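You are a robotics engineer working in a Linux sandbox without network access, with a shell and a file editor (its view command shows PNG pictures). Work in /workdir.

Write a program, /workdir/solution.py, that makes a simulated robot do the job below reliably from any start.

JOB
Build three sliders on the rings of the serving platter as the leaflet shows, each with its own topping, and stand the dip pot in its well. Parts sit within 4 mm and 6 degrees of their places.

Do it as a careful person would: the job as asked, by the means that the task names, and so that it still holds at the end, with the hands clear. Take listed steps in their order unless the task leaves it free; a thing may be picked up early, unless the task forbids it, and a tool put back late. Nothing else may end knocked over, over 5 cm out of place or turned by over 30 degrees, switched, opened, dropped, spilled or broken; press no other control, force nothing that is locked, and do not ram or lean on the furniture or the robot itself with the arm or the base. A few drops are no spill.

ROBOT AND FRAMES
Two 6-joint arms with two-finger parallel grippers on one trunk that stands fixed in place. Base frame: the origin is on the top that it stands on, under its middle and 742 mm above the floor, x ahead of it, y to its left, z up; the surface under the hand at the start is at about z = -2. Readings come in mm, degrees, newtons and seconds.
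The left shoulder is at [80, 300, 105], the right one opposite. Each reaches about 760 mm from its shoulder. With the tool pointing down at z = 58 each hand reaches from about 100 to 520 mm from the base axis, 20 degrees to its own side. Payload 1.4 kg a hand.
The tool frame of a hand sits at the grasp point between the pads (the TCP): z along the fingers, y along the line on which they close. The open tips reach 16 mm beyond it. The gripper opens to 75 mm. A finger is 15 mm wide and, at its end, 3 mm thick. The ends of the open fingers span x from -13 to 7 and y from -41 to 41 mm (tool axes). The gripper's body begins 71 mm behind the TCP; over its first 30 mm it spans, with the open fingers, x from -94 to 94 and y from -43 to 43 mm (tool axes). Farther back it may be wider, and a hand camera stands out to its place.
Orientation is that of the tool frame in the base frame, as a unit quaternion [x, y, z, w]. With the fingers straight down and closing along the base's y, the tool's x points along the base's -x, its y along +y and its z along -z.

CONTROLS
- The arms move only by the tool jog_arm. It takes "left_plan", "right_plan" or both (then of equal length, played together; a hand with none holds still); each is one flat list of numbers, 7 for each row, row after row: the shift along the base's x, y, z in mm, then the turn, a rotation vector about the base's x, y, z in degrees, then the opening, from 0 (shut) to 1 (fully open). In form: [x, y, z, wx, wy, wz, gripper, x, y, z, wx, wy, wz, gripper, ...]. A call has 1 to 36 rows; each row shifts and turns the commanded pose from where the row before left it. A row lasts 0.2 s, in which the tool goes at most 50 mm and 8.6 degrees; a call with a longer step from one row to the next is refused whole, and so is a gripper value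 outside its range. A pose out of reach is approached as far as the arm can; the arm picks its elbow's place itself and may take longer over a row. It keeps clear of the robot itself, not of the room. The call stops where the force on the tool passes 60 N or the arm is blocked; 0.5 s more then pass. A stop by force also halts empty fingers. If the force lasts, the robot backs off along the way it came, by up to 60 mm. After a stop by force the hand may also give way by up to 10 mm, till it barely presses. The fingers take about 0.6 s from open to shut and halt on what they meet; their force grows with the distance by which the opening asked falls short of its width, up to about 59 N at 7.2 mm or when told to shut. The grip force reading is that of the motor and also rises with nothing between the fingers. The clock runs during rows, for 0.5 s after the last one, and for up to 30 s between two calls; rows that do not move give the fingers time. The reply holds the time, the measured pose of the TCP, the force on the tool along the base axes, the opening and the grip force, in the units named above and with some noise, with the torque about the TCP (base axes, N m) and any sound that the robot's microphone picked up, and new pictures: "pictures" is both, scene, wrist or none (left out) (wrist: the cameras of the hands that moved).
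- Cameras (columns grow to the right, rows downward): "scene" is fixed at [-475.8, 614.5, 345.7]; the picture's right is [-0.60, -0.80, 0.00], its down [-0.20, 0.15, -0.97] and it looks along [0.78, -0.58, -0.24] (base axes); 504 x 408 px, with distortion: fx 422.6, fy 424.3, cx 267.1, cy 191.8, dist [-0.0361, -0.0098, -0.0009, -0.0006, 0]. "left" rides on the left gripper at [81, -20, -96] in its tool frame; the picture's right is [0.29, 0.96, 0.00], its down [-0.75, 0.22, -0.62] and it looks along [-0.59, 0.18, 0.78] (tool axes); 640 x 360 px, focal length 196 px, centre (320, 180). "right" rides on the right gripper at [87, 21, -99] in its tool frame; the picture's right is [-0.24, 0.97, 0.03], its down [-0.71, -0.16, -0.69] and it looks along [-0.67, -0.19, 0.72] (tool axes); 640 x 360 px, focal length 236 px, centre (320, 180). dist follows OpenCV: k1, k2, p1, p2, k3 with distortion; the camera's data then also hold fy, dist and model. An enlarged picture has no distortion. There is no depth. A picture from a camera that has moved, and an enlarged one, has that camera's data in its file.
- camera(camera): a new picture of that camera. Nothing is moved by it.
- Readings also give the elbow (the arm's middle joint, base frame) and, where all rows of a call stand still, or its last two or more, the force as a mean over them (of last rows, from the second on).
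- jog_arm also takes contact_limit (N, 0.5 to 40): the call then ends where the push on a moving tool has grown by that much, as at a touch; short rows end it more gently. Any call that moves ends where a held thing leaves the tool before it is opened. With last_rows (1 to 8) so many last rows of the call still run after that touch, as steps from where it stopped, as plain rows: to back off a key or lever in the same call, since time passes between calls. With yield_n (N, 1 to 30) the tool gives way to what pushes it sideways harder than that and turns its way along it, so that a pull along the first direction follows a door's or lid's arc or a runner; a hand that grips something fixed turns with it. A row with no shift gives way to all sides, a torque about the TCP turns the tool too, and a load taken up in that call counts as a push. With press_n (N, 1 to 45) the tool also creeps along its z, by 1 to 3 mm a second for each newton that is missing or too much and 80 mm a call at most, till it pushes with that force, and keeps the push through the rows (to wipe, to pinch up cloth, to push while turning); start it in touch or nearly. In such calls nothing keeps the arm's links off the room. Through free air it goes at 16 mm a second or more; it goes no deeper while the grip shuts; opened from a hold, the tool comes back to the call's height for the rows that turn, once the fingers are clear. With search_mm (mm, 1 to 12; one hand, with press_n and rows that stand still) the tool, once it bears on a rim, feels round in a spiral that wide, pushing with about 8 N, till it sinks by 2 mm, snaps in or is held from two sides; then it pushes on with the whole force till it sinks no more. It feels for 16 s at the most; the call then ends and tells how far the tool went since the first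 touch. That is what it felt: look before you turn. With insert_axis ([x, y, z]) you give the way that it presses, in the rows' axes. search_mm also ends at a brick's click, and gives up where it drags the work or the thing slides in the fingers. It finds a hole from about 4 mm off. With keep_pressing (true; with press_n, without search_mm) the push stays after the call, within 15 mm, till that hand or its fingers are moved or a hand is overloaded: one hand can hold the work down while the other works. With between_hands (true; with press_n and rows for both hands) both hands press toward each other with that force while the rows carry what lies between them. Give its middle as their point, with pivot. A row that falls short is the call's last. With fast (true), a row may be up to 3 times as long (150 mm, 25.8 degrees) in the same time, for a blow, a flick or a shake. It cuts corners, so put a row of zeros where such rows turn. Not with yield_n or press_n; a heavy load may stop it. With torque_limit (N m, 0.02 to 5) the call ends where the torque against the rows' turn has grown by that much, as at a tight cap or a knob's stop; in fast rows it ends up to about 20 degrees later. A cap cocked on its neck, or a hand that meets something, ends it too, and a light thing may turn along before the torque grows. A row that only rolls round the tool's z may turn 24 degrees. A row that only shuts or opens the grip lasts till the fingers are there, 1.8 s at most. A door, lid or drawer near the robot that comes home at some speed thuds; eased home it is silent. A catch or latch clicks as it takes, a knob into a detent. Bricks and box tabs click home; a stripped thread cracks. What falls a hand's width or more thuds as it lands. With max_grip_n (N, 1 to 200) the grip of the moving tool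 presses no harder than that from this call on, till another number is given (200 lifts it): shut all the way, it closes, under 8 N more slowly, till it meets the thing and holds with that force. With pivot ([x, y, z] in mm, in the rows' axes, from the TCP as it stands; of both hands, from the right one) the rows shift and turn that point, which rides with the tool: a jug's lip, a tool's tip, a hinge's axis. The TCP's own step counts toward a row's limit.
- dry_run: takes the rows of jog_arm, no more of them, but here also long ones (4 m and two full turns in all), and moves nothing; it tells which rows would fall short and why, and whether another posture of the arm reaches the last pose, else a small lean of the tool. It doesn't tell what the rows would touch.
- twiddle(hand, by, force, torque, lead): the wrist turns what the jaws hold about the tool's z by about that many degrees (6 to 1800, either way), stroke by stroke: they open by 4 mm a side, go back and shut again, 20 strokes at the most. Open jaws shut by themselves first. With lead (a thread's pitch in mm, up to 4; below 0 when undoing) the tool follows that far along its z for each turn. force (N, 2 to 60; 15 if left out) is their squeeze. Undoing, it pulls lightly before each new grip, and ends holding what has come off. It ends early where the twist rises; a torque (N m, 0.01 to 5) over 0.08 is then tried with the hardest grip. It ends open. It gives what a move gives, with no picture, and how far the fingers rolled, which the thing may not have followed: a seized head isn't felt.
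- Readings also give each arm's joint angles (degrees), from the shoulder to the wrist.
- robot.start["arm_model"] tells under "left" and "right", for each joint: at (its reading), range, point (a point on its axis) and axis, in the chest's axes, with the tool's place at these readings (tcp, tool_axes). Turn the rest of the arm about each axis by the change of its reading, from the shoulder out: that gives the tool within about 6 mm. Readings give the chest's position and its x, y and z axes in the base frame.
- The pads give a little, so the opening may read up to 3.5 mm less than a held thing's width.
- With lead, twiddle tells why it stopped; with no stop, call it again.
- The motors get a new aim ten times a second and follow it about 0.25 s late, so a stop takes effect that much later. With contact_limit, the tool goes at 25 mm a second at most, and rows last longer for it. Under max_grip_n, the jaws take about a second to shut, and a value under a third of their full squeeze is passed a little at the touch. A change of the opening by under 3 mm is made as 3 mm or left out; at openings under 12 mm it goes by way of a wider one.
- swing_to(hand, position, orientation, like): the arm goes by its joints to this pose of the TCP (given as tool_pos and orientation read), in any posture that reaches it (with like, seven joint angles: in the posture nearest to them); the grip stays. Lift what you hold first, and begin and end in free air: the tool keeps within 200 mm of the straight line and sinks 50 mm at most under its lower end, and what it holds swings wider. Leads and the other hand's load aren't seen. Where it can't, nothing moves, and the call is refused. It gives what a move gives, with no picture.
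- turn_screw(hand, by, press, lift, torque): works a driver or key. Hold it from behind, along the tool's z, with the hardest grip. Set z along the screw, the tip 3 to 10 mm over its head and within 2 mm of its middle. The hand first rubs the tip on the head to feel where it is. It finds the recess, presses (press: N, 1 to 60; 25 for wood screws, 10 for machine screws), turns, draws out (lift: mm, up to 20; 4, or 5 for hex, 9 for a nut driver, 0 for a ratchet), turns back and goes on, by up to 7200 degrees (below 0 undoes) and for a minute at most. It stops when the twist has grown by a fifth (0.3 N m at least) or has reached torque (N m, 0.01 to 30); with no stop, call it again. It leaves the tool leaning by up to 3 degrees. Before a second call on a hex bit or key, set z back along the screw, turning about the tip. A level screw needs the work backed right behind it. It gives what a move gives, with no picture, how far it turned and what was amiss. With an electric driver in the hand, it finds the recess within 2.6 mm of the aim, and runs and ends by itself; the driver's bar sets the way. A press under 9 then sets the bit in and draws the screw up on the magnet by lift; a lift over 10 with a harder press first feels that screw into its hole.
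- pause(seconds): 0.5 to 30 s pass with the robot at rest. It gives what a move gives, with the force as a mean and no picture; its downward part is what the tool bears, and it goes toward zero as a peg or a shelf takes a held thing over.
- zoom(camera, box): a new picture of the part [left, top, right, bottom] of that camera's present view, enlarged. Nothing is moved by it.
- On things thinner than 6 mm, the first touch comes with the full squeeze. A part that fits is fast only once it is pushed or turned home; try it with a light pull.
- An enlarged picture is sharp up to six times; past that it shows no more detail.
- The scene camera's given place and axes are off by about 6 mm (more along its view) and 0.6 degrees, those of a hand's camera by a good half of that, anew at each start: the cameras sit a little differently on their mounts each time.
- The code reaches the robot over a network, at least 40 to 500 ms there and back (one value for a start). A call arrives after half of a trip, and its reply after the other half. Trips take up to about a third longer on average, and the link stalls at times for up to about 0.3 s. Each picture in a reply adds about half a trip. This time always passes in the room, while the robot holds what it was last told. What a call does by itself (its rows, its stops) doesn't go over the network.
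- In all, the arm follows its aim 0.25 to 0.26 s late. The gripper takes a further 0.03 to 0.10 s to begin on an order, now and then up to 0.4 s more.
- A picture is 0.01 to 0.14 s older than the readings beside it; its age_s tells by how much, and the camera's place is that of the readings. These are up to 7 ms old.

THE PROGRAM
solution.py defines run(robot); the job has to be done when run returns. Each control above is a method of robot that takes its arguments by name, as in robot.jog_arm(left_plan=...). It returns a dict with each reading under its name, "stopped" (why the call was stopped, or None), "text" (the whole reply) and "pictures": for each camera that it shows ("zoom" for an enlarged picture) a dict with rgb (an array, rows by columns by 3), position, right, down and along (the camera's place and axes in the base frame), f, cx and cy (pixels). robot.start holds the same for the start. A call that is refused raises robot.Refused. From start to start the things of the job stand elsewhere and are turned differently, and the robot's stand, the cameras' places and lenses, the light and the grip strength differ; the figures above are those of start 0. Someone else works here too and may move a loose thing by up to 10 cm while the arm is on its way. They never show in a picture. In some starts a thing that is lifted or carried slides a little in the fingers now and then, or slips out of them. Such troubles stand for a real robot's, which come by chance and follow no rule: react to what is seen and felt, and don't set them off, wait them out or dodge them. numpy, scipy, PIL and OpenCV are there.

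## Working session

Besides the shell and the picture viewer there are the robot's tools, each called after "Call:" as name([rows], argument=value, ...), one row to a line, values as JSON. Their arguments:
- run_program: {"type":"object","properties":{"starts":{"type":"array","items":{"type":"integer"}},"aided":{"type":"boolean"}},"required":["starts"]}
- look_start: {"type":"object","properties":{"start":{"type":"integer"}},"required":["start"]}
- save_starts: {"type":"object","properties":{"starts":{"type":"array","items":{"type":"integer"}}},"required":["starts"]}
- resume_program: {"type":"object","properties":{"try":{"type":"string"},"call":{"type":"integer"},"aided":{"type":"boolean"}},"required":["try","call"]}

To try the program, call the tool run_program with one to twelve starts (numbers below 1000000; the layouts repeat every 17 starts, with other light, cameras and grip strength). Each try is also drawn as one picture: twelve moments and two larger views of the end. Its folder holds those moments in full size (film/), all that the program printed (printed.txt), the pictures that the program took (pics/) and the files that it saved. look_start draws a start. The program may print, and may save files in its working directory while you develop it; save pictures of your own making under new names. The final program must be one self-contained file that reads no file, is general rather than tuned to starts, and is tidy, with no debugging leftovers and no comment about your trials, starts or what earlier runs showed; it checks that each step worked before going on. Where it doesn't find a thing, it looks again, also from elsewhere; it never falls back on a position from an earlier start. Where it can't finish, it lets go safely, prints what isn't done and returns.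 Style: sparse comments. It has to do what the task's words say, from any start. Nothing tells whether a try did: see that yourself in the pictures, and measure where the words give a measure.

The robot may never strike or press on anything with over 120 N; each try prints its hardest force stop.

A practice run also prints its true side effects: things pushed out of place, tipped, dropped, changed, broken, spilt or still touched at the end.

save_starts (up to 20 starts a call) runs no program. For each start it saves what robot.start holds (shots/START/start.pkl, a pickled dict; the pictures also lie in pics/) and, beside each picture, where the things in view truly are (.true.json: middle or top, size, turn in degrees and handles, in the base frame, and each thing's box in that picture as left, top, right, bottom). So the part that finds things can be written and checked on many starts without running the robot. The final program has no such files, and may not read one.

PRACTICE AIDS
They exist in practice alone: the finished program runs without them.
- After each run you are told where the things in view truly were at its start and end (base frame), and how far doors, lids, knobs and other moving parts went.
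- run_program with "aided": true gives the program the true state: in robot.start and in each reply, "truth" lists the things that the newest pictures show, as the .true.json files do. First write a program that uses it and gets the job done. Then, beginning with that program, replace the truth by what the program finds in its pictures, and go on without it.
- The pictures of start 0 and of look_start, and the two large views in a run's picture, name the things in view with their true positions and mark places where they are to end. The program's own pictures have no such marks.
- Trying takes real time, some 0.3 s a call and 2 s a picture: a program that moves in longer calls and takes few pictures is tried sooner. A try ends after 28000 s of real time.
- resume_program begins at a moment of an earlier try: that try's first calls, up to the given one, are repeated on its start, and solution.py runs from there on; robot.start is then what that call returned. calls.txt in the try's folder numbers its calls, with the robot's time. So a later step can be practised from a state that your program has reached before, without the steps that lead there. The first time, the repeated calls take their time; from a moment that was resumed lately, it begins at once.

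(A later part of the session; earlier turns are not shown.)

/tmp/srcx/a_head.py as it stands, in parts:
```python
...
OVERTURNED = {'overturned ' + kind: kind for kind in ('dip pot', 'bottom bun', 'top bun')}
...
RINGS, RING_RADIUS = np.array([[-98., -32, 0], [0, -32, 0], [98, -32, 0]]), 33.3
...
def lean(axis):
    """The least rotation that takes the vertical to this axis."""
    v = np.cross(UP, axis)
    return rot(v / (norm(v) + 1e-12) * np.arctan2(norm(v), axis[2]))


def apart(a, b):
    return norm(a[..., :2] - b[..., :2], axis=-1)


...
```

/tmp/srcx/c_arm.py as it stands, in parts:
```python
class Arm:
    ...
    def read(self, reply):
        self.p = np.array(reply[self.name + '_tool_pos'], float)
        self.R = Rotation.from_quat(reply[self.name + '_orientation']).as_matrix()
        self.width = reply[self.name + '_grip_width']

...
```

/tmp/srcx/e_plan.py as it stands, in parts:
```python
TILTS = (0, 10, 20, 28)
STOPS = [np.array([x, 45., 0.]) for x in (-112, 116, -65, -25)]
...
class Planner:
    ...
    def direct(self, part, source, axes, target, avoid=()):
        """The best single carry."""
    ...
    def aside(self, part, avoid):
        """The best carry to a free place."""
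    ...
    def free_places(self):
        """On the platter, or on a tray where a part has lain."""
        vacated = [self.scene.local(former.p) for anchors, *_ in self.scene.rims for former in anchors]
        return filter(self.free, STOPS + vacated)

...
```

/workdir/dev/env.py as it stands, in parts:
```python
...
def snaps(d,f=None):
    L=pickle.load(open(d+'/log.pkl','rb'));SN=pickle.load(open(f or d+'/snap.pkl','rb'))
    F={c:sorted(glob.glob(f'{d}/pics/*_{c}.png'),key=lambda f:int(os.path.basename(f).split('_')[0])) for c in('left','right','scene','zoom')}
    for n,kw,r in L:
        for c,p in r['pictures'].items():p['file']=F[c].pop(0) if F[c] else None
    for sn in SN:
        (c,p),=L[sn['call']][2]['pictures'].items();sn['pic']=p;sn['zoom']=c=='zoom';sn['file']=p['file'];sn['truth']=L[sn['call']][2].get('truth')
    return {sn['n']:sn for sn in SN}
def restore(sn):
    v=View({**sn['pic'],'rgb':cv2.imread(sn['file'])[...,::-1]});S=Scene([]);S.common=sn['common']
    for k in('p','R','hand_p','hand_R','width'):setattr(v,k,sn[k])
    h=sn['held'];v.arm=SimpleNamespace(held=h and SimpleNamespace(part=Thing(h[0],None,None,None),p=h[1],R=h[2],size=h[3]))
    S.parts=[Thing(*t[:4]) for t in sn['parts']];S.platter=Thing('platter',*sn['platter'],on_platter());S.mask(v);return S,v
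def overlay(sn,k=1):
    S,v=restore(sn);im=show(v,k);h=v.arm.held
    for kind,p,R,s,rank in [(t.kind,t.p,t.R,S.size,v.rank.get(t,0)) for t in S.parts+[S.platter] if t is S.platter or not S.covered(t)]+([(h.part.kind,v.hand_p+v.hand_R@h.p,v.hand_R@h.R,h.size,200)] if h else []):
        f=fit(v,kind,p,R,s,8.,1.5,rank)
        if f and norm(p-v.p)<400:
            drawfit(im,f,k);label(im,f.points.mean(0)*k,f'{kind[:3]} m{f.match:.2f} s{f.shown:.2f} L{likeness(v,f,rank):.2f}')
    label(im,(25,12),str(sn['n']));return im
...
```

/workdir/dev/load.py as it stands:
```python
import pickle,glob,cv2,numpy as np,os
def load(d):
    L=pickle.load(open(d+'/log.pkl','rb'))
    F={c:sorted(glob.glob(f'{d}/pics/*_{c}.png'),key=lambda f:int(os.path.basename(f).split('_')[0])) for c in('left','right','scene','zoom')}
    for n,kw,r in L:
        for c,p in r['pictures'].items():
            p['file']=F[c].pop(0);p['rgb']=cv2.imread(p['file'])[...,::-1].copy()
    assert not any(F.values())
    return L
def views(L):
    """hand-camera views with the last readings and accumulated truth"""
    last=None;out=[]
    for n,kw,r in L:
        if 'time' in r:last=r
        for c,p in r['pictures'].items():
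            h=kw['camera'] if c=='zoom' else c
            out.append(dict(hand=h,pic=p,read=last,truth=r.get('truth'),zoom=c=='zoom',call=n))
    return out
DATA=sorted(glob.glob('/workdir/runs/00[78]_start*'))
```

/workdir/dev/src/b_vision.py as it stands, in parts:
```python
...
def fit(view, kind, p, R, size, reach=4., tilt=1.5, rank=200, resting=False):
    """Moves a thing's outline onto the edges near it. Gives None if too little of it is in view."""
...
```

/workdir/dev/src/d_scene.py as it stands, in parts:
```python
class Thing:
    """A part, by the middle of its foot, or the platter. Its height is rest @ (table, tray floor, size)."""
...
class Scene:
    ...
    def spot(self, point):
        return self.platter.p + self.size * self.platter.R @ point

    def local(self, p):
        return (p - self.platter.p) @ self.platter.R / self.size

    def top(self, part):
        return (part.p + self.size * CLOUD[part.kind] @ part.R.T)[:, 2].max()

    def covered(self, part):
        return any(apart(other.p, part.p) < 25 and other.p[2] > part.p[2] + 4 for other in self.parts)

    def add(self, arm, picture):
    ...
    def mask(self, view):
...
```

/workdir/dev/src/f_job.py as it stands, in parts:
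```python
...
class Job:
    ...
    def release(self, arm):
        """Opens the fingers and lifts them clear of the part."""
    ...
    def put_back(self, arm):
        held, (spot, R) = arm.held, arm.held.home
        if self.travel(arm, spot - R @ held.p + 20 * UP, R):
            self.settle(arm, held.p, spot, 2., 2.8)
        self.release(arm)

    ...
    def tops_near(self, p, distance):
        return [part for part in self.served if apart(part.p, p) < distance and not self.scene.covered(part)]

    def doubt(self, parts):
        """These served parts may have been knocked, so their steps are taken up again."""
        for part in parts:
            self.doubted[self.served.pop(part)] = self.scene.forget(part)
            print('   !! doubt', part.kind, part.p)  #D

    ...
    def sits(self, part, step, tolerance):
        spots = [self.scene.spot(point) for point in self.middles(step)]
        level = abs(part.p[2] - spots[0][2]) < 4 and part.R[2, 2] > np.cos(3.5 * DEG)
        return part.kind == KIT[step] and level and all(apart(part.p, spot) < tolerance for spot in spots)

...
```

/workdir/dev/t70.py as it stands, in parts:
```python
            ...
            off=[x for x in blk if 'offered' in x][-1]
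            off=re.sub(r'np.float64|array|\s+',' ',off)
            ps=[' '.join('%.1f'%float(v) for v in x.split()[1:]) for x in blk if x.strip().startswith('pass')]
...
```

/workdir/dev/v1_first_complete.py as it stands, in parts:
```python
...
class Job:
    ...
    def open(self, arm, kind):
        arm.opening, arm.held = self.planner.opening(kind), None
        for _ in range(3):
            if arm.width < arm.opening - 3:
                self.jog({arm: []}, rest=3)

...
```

Call:
run_program(starts=[480,482,485,489], aided=true)

```text
start 480: the program ran to its end; ended at 1005 s after 551 calls; force stops 0; side effects: none; picture: runs/048_start480/film.png
truly, at the start (base frame, mm): serving platter middle [303.0, 52.0, 8.0], turned 85.0 degrees; bottom bun middle [316.0, 468.0, 11.0], turned -94.0 degrees; fried patty middle [398.0, 478.0, 10.0], turned -90.0 degrees; tomato slice middle [283.0, 313.0, 8.0], turned -115.0 degrees; sesame top bun middle [386.0, -179.0, 17.0], turned -92.0 degrees; bottom bun middle [295.0, 385.0, 11.0], turned -111.0 degrees; fried patty middle [398.0, 398.0, 10.0], turned -40.0 degrees; onion slice middle [290.0, -327.0, 8.0], turned -42.0 degrees; sesame top bun middle [377.0, -252.0, 17.0], turned -86.0 degrees; bottom bun middle [285.0, -253.0, 11.0], turned 175.0 degrees; fried patty middle [398.0, 318.0, 10.0], turned 10.0 degrees; pineapple slice middle [295.0, -167.0, 8.0], turned 8.0 degrees; sesame top bun middle [364.0, -332.0, 17.0], turned 117.0 degrees; dip pot middle [480.0, 321.0, 21.0], turned 145.0 degrees; cream tray middle [378.0, -250.0, 5.0], turned -92.0 degrees; white tray middle [383.0, 398.0, 5.0], turned -90.0 degrees
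truly, at the end (base frame, mm): serving platter middle [303.0, 52.0, 8.0], turned 85.0 degrees; bottom bun middle [335.0, 45.0, 25.0], turned -170.0 degrees; fried patty middle [342.0, 147.0, 40.0], turned 162.0 degrees; tomato slice middle [326.0, -47.0, 51.0], turned 154.0 degrees; sesame top bun middle [386.0, -179.0, 17.0], turned -92.0 degrees; bottom bun middle [343.0, 147.0, 25.0], turned 171.0 degrees; fried patty middle [326.0, -47.0, 39.0], turned -98.0 degrees; onion slice middle [334.0, 45.0, 51.0], turned 15.0 degrees; sesame top bun middle [315.0, 99.0, 31.0], turned 81.0 degrees; bottom bun middle [326.0, -47.0, 25.0], turned -154.0 degrees; fried patty middle [335.0, 45.0, 40.0], turned -36.0 degrees; pineapple slice middle [342.0, 149.0, 52.0], turned 40.0 degrees; sesame top bun middle [364.0, -332.0, 17.0], turned 117.0 degrees; dip pot middle [261.0, 105.0, 29.0], turned 97.0 degrees; white tray middle [383.0, 398.0, 5.0], turned -90.0 degrees; cream tray middle [378.0, -250.0, 5.0], turned -92.0 degrees
Stopped: there is no way to carry the dip pot to its place. Not in place: dip pot, onion, pineapple, top bun, top bun, t

start 482: the program ran to its end; ended at 426 s after 293 calls; force stops 0; side effects: sb heel0 broken; picture: runs/048_start482/film.png
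truly, at the start (base frame, mm): serving platter middle [242.0, 42.0, 5.0], turned -8.0 degrees; bottom bun middle [249.0, 431.0, 8.0], turned 130.0 degrees; fried patty middle [361.0, 443.0, 7.0], turned -88.0 degrees; tomato slice middle [284.0, 350.0, 5.0], turned -59.0 degrees; sesame top bun middle [448.0, 296.0, 14.0], turned 179.0 degrees; bottom bun middle [307.0, -324.0, 8.0], turned 99.0 degrees; fried patty middle [365.0, 361.0, 7.0], turned -38.0 degrees; onion slice middle [307.0, -398.0, 5.0], turned -47.0 degrees; sesame top bun middle [410.0, -330.0, 14.0], turned -55.0 degrees; bottom bun middle [255.0, 278.0, 8.0], turned -147.0 degrees; fried patty middle [368.0, 278.0, 7.0], turned 12.0 degrees; pineapple slice middle [328.0, -235.0, 6.0], turned 3.0 degrees; sesame top bun middle [402.0, -419.0, 14.0], turned 159.0 degrees; dip pot middle [422.0, -256.0, 18.0], turned 32.0 degrees; cream tray middle [405.0, -328.0, 2.0], turned -97.0 degrees; white tray middle [350.0, 360.0, 2.0], turned -88.0 degrees
truly, at the end (base frame, mm): serving platter middle [242.0, 42.0, 5.0], turned -8.0 degrees; bottom bun middle [231.0, 23.0, 22.0], turned -127.0 degrees; fried patty middle [361.0, 443.0, 7.0], turned -88.0 degrees; tomato slice middle [284.0, 350.0, 5.0], turned -59.0 degrees; sesame top bun middle [448.0, 296.0, 14.0], turned 179.0 degrees; bottom bun middle [141.0, 24.0, 22.0], turned 169.0 degrees; fried patty middle [365.0, 361.0, 7.0], turned -38.0 degrees; onion slice middle [307.0, -398.0, 5.0], turned -47.0 degrees; sesame top bun middle [410.0, -330.0, 14.0], turned -55.0 degrees; bottom bun middle [334.0, -3.0, 22.0], turned 175.0 degrees; fried patty middle [368.0, 278.0, 7.0], turned 12.0 degrees; pineapple slice middle [328.0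, -235.0, 6.0], turned 3.0 degrees; sesame top bun middle [402.0, -419.0, 14.0], turned 159.0 degrees; dip pot middle [297.0, 78.0, 26.0], turned -113.0 degrees; white tray middle [350.0, 360.0, 2.0], turned -88.0 degrees; cream tray middle [405.0, -328.0, 2.0], turned -97.0 degrees
Stopped: there is no way to carry the dip pot to its place. Not in place: dip pot, bottom bun, patty, patty, patty, toma

start 485: the program ran to its end; ended at 1195 s after 766 calls; force stops 0; side effects: none; picture: runs/048_start485/film.png
truly, at the start (base frame, mm): serving platter middle [312.0, -80.0, 1.0], turned -157.0 degrees; bottom bun middle [297.0, -393.0, 4.0], turned 36.0 degrees; fried patty middle [358.0, 329.0, 3.0], turned -87.0 degrees; tomato slice middle [241.0, 327.0, 1.0], turned 137.0 degrees; sesame top bun middle [384.0, -320.0, 10.0], turned -126.0 degrees; bottom bun middle [252.0, 244.0, 4.0], turned -12.0 degrees; fried patty middle [363.0, 247.0, 3.0], turned -37.0 degrees; onion slice middle [295.0, -475.0, 1.0], turned -41.0 degrees; sesame top bun middle [458.0, 211.0, 10.0], turned 150.0 degrees; bottom bun middle [271.0, 170.0, 4.0], turned -32.0 degrees; fried patty middle [368.0, 165.0, 3.0], turned 13.0 degrees; pineapple slice middle [298.0, -311.0, 1.0], turned 9.0 degrees; sesame top bun middle [399.0, -462.0, 10.0], turned 16.0 degrees; dip pot middle [410.0, -392.0, 14.0], turned 3.0 degrees; white tray middle [348.0, 246.0, -2.0], turned -87.0 degrees; cream tray middle [385.0, -395.0, -2.0], turned -91.0 degrees
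truly, at the end (base frame, mm): serving platter middle [312.0, -80.0, 1.0], turned -157.0 degrees; bottom bun middle [389.0, -12.0, 18.0], turned 99.0 degrees; fried patty middle [299.0, -51.0, 33.0], turned -148.0 degrees; tomato slice middle [388.0, -12.0, 45.0], turned 44.0 degrees; sesame top bun middle [209.0, -89.0, 65.0], turned -66.0 degrees; bottom bun middle [298.0, -49.0, 18.0], turned -52.0 degrees; fried patty middle [209.0, -89.0, 33.0], turned -96.0 degrees; sesame top bun middle [299.0, -51.0, 64.0], turned -90.0 degrees; bottom bun middle [210.0, -89.0, 18.0], turned 109.0 degrees; fried patty middle [389.0, -12.0, 33.0], turned 4.0 degrees; pineapple slice middle [209.0, -88.0, 45.0], turned 88.0 degrees; sesame top bun middle [389.0, -12.0, 64.0], turned 63.0 degrees; dip pot middle [286.0, -140.0, 22.0], turned -85.0 degrees; napkin middle [331.0, 508.0, 17.0], its own corners [[365.0, 556.0, -7.0], [207.0, 517.0, 0.0], [367.0, 440.0, 28.0], [455.0, 471.0, -6.0]], 21% lying open; cream tray middle [385.0, -395.0, -2.0], turned -91.0 degrees; white tray middle [348.0, 246.0, -2.0], turned -87.0 degrees
The platter is complete.

start 489: the program ran to its end; ended at 529 s after 209 calls; force stops 0; side effects: none; picture: runs/048_start489/film.png
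truly, at the start (base frame, mm): serving platter middle [274.0, 179.0, 0.0], turned 171.0 degrees; bottom bun middle [255.0, -236.0, 3.0], turned -117.0 degrees; fried patty middle [442.0, 510.0, 2.0], turned -97.0 degrees; tomato slice middle [337.0, 532.0, 0.0], turned -7.0 degrees; sesame top bun middle [361.0, -152.0, 9.0], turned -139.0 degrees; bottom bun middle [322.0, 453.0, 3.0], turned 153.0 degrees; fried patty middle [433.0, 430.0, 2.0], turned -47.0 degrees; onion slice middle [244.0, -306.0, 0.0], turned -48.0 degrees; sesame top bun middle [376.0, -232.0, 9.0], turned 114.0 degrees; bottom bun middle [332.0, 355.0, 3.0], turned 67.0 degrees; fried patty middle [423.0, 350.0, 2.0], turned 3.0 degrees; pineapple slice middle [266.0, -147.0, 0.0], turned 2.0 degrees; sesame top bun middle [503.0, 346.0, 9.0], turned 105.0 degrees; dip pot middle [355.0, -303.0, 13.0], turned 34.0 degrees; cream tray middle [341.0, -238.0, -3.0], turned -98.0 degrees; white tray middle [419.0, 432.0, -3.0], turned -97.0 degrees
truly, at the end (base frame, mm): serving platter middle [274.0, 179.0, 0.0], turned 171.0 degrees; bottom bun middle [255.0, -236.0, 3.0], turned -117.0 degrees; fried patty middle [442.0, 510.0, 2.0], turned -97.0 degrees; tomato slice middle [337.0, 532.0, 0.0], turned -7.0 degrees; sesame top bun middle [361.0, -152.0, 9.0], turned -139.0 degrees; bottom bun middle [322.0, 453.0, 3.0], turned 153.0 degrees; fried patty middle [433.0, 430.0, 2.0], turned -47.0 degrees; onion slice middle [244.0, -306.0, 0.0], turned -48.0 degrees; sesame top bun middle [376.0, -232.0, 9.0], turned 114.0 degrees; bottom bun middle [332.0, 355.0, 3.0], turned 67.0 degrees; fried patty middle [423.0, 350.0, 2.0], turned 3.0 degrees; sesame top bun middle [503.0,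 346.0, 9.0], turned 105.0 degrees; dip pot middle [363.0, -298.0, 19.0], turned -26.0 degrees; cream tray middle [341.0, -238.0, -3.0], turned -98.0 degrees; white tray middle [419.0, 432.0, -3.0], turned -97.0 degrees; napkin middle [448.0, 680.0, 17.0], its own corners [[490.0, 722.0, -8.0], [327.0, 710.0, -1.0], [471.0, 608.0, 27.0], [564.0, 623.0, -7.0]], 21% lying open
Stopped: not found again: dip pot. Not in place: dip pot, bottom bun, bottom bun, bottom bun, patty, patty, patty, tomat
```

```bash
cd /workdir; f() { sed 's/array//g; s/np.float64//g; s/  */ /g' | cut -c1-150; }; grep -v "settle\|travel\|pass" runs/048_start480/out.txt | tail -22 | f; echo; grep -v "settle\|travel" runs/048_start482/out.txt | tail -36 | f
```

```text
 inspect 208 overturned top bun True [-0.2 -0. -0. ] [0.1 0. 0.1]
 inspect 209 overturned top bun True [-0. 0.2 -0.1] [ 0.1 -0.2 0.1]
 width overturned top bun -4.1
 held [-3.4 -0.5 29.6] raw [ 0.6 -0.4 -0.6] along 0.3 [-0. -0. 0.] 53.0
 held [-3.1 -0.5 29.6] raw [ 0.1 -0. 0. ] along 0.1 [-0. -0. -0.] 53.0
 !! stopped in row 13 (left hand): the held thing left the tool; the commanded pose is now the measured one []
 !! lift first 13.914373608378236 56.59262042091101
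 look 212 ['pla'] absent [] [-0.1 -0. 0.1] 0.9844
 look 213 ['pla'] absent [] [ 0.2 -0. 0.2] 0.9843
 look 214 ['pla'] absent [] [ 0.1 -0.1 0.1] 0.9844
 look 215 ['pla'] absent [] [ 0. -0.1 0.1] 0.9844
 look 216 ['pla'] absent [] [0.1 0.1 0. ] 0.9844
 look 217 ['pla'] absent [] [0.3 0.2 0. ] 0.9844
 look 218 ['pla'] absent [] [ 0.1 -0. -0.1] 0.9844
 look 219 [] absent [] [0. 0. 0.] 0.9844
 look 220 ['pla'] absent [] [-0.1 -0.4 0. ] 0.9845
 look 221 ['pla'] absent [] [-0. -0.2 0.1] 0.9845
 found top bun [322.6 102.7 26.6] [-0.1 -0.1 1. ]
 !! doubt dip pot [269.9 104.7 12.6]
 !! doubt pineapple [349. 146.2 48. ]
 !! doubt onion [339.8 48. 48. ]
Stopped: there is no way to carry the dip pot to its place. Not in place: dip pot, onion, pineapple, top bun, top bun, top bun

 width bottom bun -4.9
 held [-1.6 -0.5 19.5] raw [-1.6 0.1 1.7] along -0.7 [0. 0. 0.] 52.7
 held [-2.3 -0.5 19.5] raw [-0. -0. 0.1] along 0.0 [0. 0. 0.] 52.7
 giver [288.2 -0.7 220.3] [-0. 1. 0.] 52.7
 offered 96 ((0.87), (1.0), ([-2.9, 2.1, 3.9]), ([-5.4, 7.2, 67.7]), ([ 5.2, 2.9, -57. ]))
 offered 97 ((0.84), (1.0), ([-0.1, -1.7, -0.9]), ([-3.4, -5.7, 40.7]), ([ -4.7, -1.5, -57.1]))
 offered 98 ((0.85), (1.0), ([ 0.7, 1. , -0.3]), ([ 2.2, 1.2, 24.7]), ([ -1.4, -0.4, -57.3]))
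 offered 99 ((0.86), (1.0), ([-0.3, -0.1, 0.1]), ([-2.3, 0.3, 18.5]), ([ -0. , 0.2, -57.3]))
 offered 100 ((0.88), (1.0), ([-0.1, 0.1, -0.1]), ([-2.9, 0. , 18.3]), ([ 0.1, 0.3, -57.3]))
 pass -4.86543450463455 -1.4654345046345512
 pass -0.5654345046345526 -9.565434504634553
 pass 17.434565495365447 -14.165434504634554
 width overturned bottom bun -13.0
 held [-4.6 0.5 18.3] raw [ 0.1 -0.1 -1.2] along -0.9 [-0. -0. -0.] 44.6
 held [-4.6 0.5 17.4] raw [-0.3 0.1 0.1] along -0.2 [-0.1 -0. -0. ] 44.6
 look 103 ['pla'] absent [] [ 0.4 -0.2 0.2] 0.9924
 held [-4.7 0.5 17.4] raw [-0.2 0.2 0.3] along -0.0 [-0.1 -0. -0. ] 44.6
 look 105 ['pla'] absent [] [-0.1 -0.1 0.1] 0.9925
 held [-4.8 0.5 17.4] raw [-0.1 -0.2 0.3] along 0.3 [-0.1 0. -0. ] 44.6
 look 107 ['pla'] absent [] [-0.5 0.5 -0.4] 0.9926
 inspect 108 overturned bottom bun True [-3.9 0.5 0. ] [-0.5 0.5 -0.4]
PLAN INJECT done
 look 109 ['pla'] absent [] [-0.1 0.2 -0.1] 0.9929
 found overturned bottom bun [241.6 26.3 11.2] [-0. -0.2 1. ]
 !! doubt dip pot [304.7 78. 9.9]
PLAN dip pot [49. 45. -6.] left [241.6 26.3 11.2] tilt 10 turn -40 cost 27.4 [ 116.4 -355. -14.1]
 look 110 ['pla'] absent [] [-0.5 -0.4 0.2] 0.9947
 rest [ 1. 0. 18.] ((0.66), ([-0.2, -3.5, 1.4])) ((0.86), ([ 2. , -0.1, 8.8]), ([-6.2, -0.4]))
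 inspect 111 overturned bottom bun True [ 1.9 -0.1 13.1] [-0.5 -0.4 0.2]
 rest [ 1. 0. 18.] ((0.82), ([-2.7, -5. , -1.3])) ((0.92), ([-1.6, -0.6, 4.4]), ([-2.9, -1.5]))
 inspect 112 overturned bottom bun True [-0.2 -0.7 -2.4] [ 0.5 -0.4 0.5]
 rest [ 1. 0. 18.] ((0.84), ([-2.1, -5.1, -2.3])) ((0.89), ([-1.1, -2. , 1.4]), ([-2. , -1.2]))
 inspect 113 overturned bottom bun False [-2.1 -5.1 -9.1] [0. 0. 0.]
 look 114 ['pla'] absent [] [ 0.1 0.2 -0.3] 0.995
 found overturned bottom bun [239.7 17.1 6.9] [0.1 0.1 1. ]
Stopped: there is no way to carry the dip pot to its place. Not in place: dip pot, bottom bun, patty, patty, patty, tomato, onion, pineapple, top bun,
```

```bash
cd /workdir; f() { sed 's/array//g; s/np.float64//g; s/  */ /g' | cut -c1-130; }; grep -v "settle\|travel\|look\|offered\|inspect" runs/048_start489/out.txt | tail -24 | f; cat dev/t70.py | head -20; grep -h -A3 "pass" runs/04[1-8]*/out.txt | grep -B3 "width.*bottom" | awk '/pass/{printf "(%.1f %.1f) ",$2,$3} /width/{print $NF}'
```

```text
 pass 23.22474330127404 -51.67525669872597
 width overturned dip pot -51.7
 !! lift first 33.57314364703658 51.6752566974024
 found overturned dip pot [153.5 -9.1 -9.2] [-0. 0. 1.]
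PLAN dip pot [49. 45. -6.] left [153.5 -9.1 -9.2] tilt 0 turn 10 cost -3.1 [-122.5 474.6 -14. ]
 rest [1. 0. 0.] ((0.96), ([-1.3, 1.2, 1.7])) ((0.99), ([-1.3, 1.2, 2.1]), ([-0.5, 1.1]))
 width overturned dip pot -2.2
 held [-2.7 -0.5 19.5] raw [ 0.1 -0.3 -1.7] along -0.5 [-0. 0.1 0. ] 49.6
 held [-3.2 -0.5 19.5] raw [ 0.1 -0. -0.1] along 0.0 [0. 0.1 0. ] 49.6
 giver [287.8 1.9 217.8] [0. 1. 0.] 49.6
 pass -2.2003223319318437 -15.300322331931845
 pass -2.2003223319318437 -15.300322331931845
 pass 23.09967766806816 -16.300322331931845
 width dip pot -16.3
 held part not seen 35.5
 held [-4.4 0.5 32.5] raw [0. 0. 0.] along 0.0 [0. 0. 0.] 35.5
 held part not seen 35.5
 held [-4.4 0.5 32.5] raw [0. 0. 0.] along 0.0 [0. 0. 0.] 35.5
 held part not seen 35.5
 held [-4.4 0.5 32.5] raw [0. 0. 0.] along 0.0 [0. 0. 0.] 35.5
 held part not seen 35.5
 held [-4.4 0.5 32.5] raw [0. 0. 0.] along 0.0 [0. 0. 0.] 35.5
 placed dip pot None
Stopped: not found again: dip pot. Not in place: dip pot, bottom bun, bottom bun, bottom bun, patty, patty, patty, tomato, onion, 
import re,sys
for d in sys.argv[1:]:
    L=open(f'{d}/out.txt').read().split('\n')
    for i,l in enumerate(L):
        if l.startswith('   giver'):
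            w=[x for x in L[:i] if x.startswith('   width')][-1]
            if 'overturned' not in w: continue
            blk=L[i:i+20]
            off=[x for x in blk if 'offered' in x][-1]
            off=re.sub(r'np.float64|array|\s+',' ',off)
            ps=[' '.join('%.1f'%float(v) for v in x.split()[1:]) for x in blk if x.strip().startswith('pass')]
            print(d[-3:],w.strip()[17:],'|',re.sub(r'\s+',' ',re.sub(r'[(),]','',off)),' | '.join(ps))
(0.9 -6.9) (0.9 -6.9) (15.8 -6.9) -6.9
(0.8 -9.8) (0.8 -9.8) (15.7 -9.8) -9.8
(1.3 -8.9) (1.3 -8.9) (15.3 -8.9) -8.9
(1.4 -59.4) (1.4 -59.4) (15.4 -59.4) -59.4
(1.0 -8.2) (1.0 -8.2) (19.0 -8.2) -8.2
(1.2 -6.6) (1.2 -6.6) (19.2 -6.6) -6.6
(0.9 -12.6) (0.7 -14.9) (16.8 -14.9) -14.9
(1.0 -9.3) (0.9 -14.3) (16.9 -14.3) -14.3
(-12.6 -2.3) (-0.5 -13.7) (19.3 -13.7) -13.7
(-3.7 -5.7) (-0.6 -11.6) (19.4 -11.6) -11.6
(-7.0 -0.6) (-0.5 -6.2) (20.5 -6.3) -6.3
(-3.8 -54.3) (-0.8 -54.3) (20.7 -54.3) -54.3
(-4.6 -2.8) (-0.6 -7.9) (20.4 -7.8) -7.8
(-2.7 -1.2) (-2.0 -6.2) (16.3 -6.2) -6.2
(-4.0 -2.1) (-0.9 -7.0) (16.2 -7.0) -7.0
(-3.4 -2.3) (-0.5 -4.9) (21.1 -4.9) -4.9
(-4.2 -2.4) (-1.4 -7.8) (20.8 -7.8) -7.8
(-6.8 -2.4) (-0.8 -7.1) (17.9 -7.1) -7.1
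(-3.9 -2.7) (-0.8 -8.0) (17.9 -8.0) -8.0
(-4.9 -1.5) (-0.6 -9.6) (17.4 -14.2) -13.0
(-9.3 -1.2) (-0.9 -6.1) (17.0 -6.5) -6.5
(-5.8 -0.5) (-0.5 -5.8) (17.0 -5.8) -5.8
```

```bash
cd /workdir; grep "offered" runs/048_start489/out.txt | sed 's/array//g; s/np.float64//g; s/  */ /g' | tail -5; cat > dev/t87.py <<'EOF'
from env import *
SN=snaps(sys.argv[1]);ims=[cv2.resize(overlay(SN[int(n)]),(480,270),interpolation=cv2.INTER_AREA) for n in sys.argv[2:]]
ims+=[ims[0]*0]*(-len(ims)%3);cv2.imwrite('/workdir/dev/m1.png',np.vstack([np.hstack(ims[i:i+3]) for i in range(0,len(ims),3)]))
EOF
n=$(grep offered runs/048_start489/out.txt | tail -5 | head -1 | awk '{print $2}'); python3 dev/t87.py runs/048_start489 $(seq $n $((n+5)))
```

```text
 offered 40 ((0.43), (1.0), ([ 0.6, -11.4, 6.8]), ([ -2.2, -8.3, 104.9]), ([ 2. , -10.8, -56.2]))
 offered 41 ((0.39), (1.0), ([ -0.8, -17.6, 13.6]), ([ -5.7, -22.8, 91.5]), ([ -0.3, -2.3, -57.2]))
 offered 42 ((0.42), (0.86), ([ 0.6, 19.9, -7. ]), ([ 3.4, 17. , 30.8]), ([ 7.7, -4.3, -56.6]))
 offered 43 ((0.34), (0.83), ([ 1.9, 17.7, -8. ]), ([-1.9, 16.7, 25.2]), ([ 8.7, -8.1, -56. ]))
 offered 44 ((0.27), (0.86), ([ 0. , 16.5, 1.8]), ([-3.5, 16.6, 34.4]), ([ 2.2, -6.4, -56.9]))
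```

View /workdir/dev/m1.png

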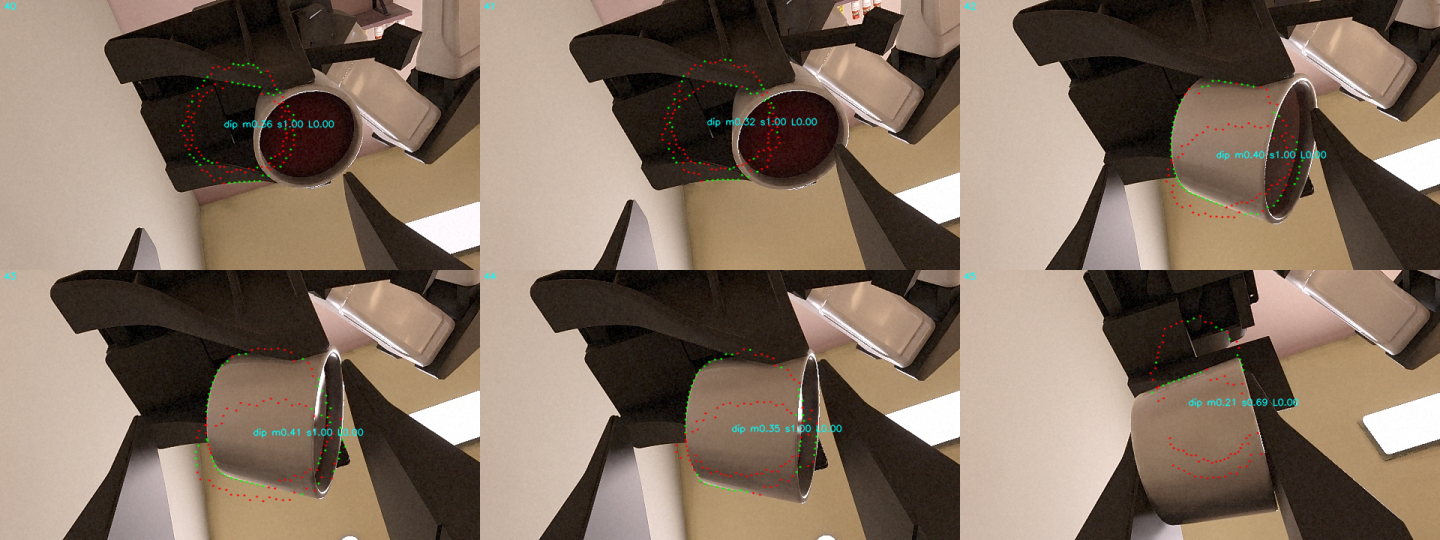

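```bash
cd /workdir; export OMP_NUM_THREADS=1 OPENBLAS_NUM_THREADS=1; cp -r dev/src dev/src_bak12; python3 - <<'EOF'
import sys;sys.path.insert(0,'/workdir/dev'); from ed import sub
# hand-over: wider search, no blind approach
sub('b','''def oddity(view, found, rank=200):''','''def fit_widely(view, kind, p, R, size):
    """The best fit for a part that may be some centimetres to any side."""
    fits = [fit(view, kind, p + lean(p - view.p) @ [x, y, 0], R, size, 14., 6.)
            for x, y in product((-25, 0, 25), repeat=2)]
    return max(filter(None, fits), key=lambda found: found.evidence, default=None)


def oddity(view, found, rank=200):''')
sub('f',"found = fit(view, part.kind, part.p, part.R, scene.size, 18., 6.)","found = fit_widely(view, part.kind, part.p, part.R, scene.size)")
sub('f',"""                part.p, part.R = found.p, found.R
        part.R = lean""","""                part.p, part.R = found.p, found.R
            elif gap > height:
                return
        part.R = lean""")
sub('f',"""            self.release(giver)
            return False""","""            self.put_back(giver)
            return False""")
sub('f',"which takes it by its top. False if it is lost.","which takes it by its top. False if that fails.")
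# planner
sub('e',"TILTS = (0, 10, 20, 28)\n","# Leans of the fingers in degrees, and what each costs.\nTILTS = {0: 0, 10: 0.5, 20: 2, 28: 4, -15: 12}\n")
sub('e',"""        best = SimpleNamespace(cost=np.inf)
        for tilt, arm in product(TILTS, self.scene.arms):
            cost = (tilt / 14) ** 2
""","""        best = SimpleNamespace(cost=np.inf, part=part)
        for (tilt, cost), arm in product(TILTS.items(), self.scene.arms):
""")
sub('e','''to a free place on the platter from which the other arm goes on."""''','''to a free place from which another grip or the other arm goes on."""''')
sub('e',"""        for stop in filter(self.free, STOPS):
            if best.cost > 6:
                first = self.direct(part, part.p, axes, scene.spot(stop), avoid)
                first.cost += 6 + self.direct(part, scene.spot(stop), np.eye(3), target).cost
                if first.cost < best.cost:
                    best, first.stop = first, stop
""","""        for detour, stops in (6, STOPS), (14, [*RINGS, *self.vacated()]):
            for stop in filter(self.free, stops) if best.cost > detour else ():
                first = self.direct(part, part.p, axes, scene.spot(stop), avoid)
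                first.cost += detour + self.direct(part, scene.spot(stop), np.eye(3), target).cost
                if first.cost < best.cost:
                    best, first.stop = first, stop
""")
sub('e',"scene, best = self.scene, SimpleNamespace(cost=np.inf)","scene, best = self.scene, SimpleNamespace(cost=np.inf, part=part)")
sub('e',"""        upright, plans = Thing(OVERTURNED[part.kind], part.p, part.R, None), [SimpleNamespace(cost=np.inf)]""","""        upright, plans = Thing(OVERTURNED[part.kind], part.p, part.R, None), [SimpleNamespace(cost=np.inf, part=part)]""")
sub('e',"""cost=(tilt / 14) ** 2 + cost + place_cost, part""","""cost=TILTS[tilt] + cost + place_cost, part""")
sub('e',"for stop in self.free_places():","for stop in filter(self.free, STOPS + self.vacated()):",0)
sub('e','''    def free_places(self):
        """On the platter, or on a tray where a part has lain."""
        vacated = [self.scene.local(former.p) for anchors, *_ in self.scene.rims for former in anchors]
        return filter(self.free, STOPS + vacated)
''','''    def unwedge(self, plan, avoid):
        """This carry, or first that of a neighbour which leaves the fingers too little room."""
        scene, part, plans = self.scene, plan.part, [plan]
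        for other in [other for other in scene.parts if 25 < apart(other.p, part.p) < 75 and not scene.covered(other)]:
            plans.append(self.aside(other, avoid))
            scene.parts.remove(other)
            plans[-1].cost += 12 + min(self.aside(part, avoid).cost, 60)
            scene.parts.append(other)
        return min(plans, key=lambda plan: plan.cost)

    def vacated(self):
        """The places on the trays where parts have lain."""
        return [self.scene.local(former.p) for anchors, *_ in self.scene.rims for former in anchors]
''')
sub('f',"self.active, self.served, self.doubted = self.arms[0], {}, {}","self.active, self.served, self.doubted, self.wedged = self.arms[0], {}, {}, set()")
sub('f',"if apart(part.p, spot) < 62 * scene.size]","if apart(part.p, spot) < 62 * scene.size or part in self.wedged]")
sub('f',"""        if plan.cost == np.inf:
""","""        if plan.cost > 18 and (first := self.planner.unwedge(plan, avoid)) is not plan:
            print('   !! wedged', plan.part.kind, plan.cost)  #D
            self.wedged.add(plan.part)
            self.doubt(self.tops_near(first.part.p, 1))
            plan = first
        if plan.cost == np.inf:
""")
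sub('f',"            if not self.sits(part, step, tolerance - 0.25):","            if plan.stop is not None or not self.sits(part, step, tolerance - 0.25):")
EOF
cat > dev/t88.py <<'EOF'
# wide fit on all logged hand-over views
from env import *
import re
rows=[]
for d in sorted(glob.glob('/workdir/runs/04[2-48]_*')):
    o=open(d+'/out.txt').read();SN=snaps(d)
    for n in re.findall(r'offered (\d+)',o):
        S,v=restore(SN[int(n)]);part=S.parts.pop();S.mask(v)
        a=fit(v,part.kind,part.p,part.R,S.size,18.,6.);b=fit_widely(v,part.kind,part.p,part.R,S.size);rows.append((a.match,b.match,norm(a.p-b.p)))
        if norm(a.p-b.p)>4 or b.match<.62:print(d[-12:],n,part.kind,round(a.match,2),round(b.match,2),(b.p-a.p)@v.hand_R,(b.p-part.p)@v.hand_R)
print(len(rows),np.percentile(rows,[5,50,95],0).T)
EOF
python3 dev/t88.py > /tmp/a1 & python3 dev/t86.py 1 > /tmp/a2; wait; cat /tmp/a1 /tmp/a2 | cut -c1-150 | tail -32
```

```text
042_start360 258 top bun 0.82 0.79 [ 0.22  2.58 -3.49] [ 0.78 -0.71  0.47]
139 139 [ 4.    9.16 16.69 18.86]Traceback (most recent call last):
  File "/workdir/dev/t88.py", line 6, in <module>
    o=open(d+'/out.txt').read();SN=snaps(d)
                                   ~~~~~^^^
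  File "/workdir/dev/env.py", line 11, in snaps
    L=pickle.load(open(d+'/log.pkl','rb'));SN=pickle.load(open(f or d+'/snap.pkl','rb'))
                  ~~~~^^^^^^^^^^^^^^^^^^^
FileNotFoundError: [Errno 2] No such file or directory: '/workdir/runs/043_start360/log.pkl'
```

```bash
cd /workdir && cat dev/t88.py && ls runs | tail -30 && wc -l dev/src/*.py
```

```text
# wide fit on all logged hand-over views
from env import *
import re
rows=[]
for d in sorted(glob.glob('/workdir/runs/04[2-48]_*')):
    o=open(d+'/out.txt').read();SN=snaps(d)
    for n in re.findall(r'offered (\d+)',o):
        S,v=restore(SN[int(n)]);part=S.parts.pop();S.mask(v)
        a=fit(v,part.kind,part.p,part.R,S.size,18.,6.);b=fit_widely(v,part.kind,part.p,part.R,S.size);rows.append((a.match,b.match,norm(a.p-b.p)))
        if norm(a.p-b.p)>4 or b.match<.62:print(d[-12:],n,part.kind,round(a.match,2),round(b.match,2),(b.p-a.p)@v.hand_R,(b.p-part.p)@v.hand_R)
print(len(rows),np.percentile(rows,[5,50,95],0).T)
044_start374
045_start459
045_start460
045_start461
045_start462
045_start463
045_start464
045_start465
045_start466
045_start467
046_start468
046_start469
046_start470
046_start471
046_start472
046_start473
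046_start474
046_start475
046_start476
046_start477
046_start478
046_start479
047_start480
047_start482
047_start485
047_start489
048_start480
048_start482
048_start485
048_start489
  135 dev/src/a_head.py
  263 dev/src/b_vision.py
  105 dev/src/c_arm.py
  384 dev/src/d_scene.py
  172 dev/src/e_plan.py
  553 dev/src/f_job.py
 1612 total
```

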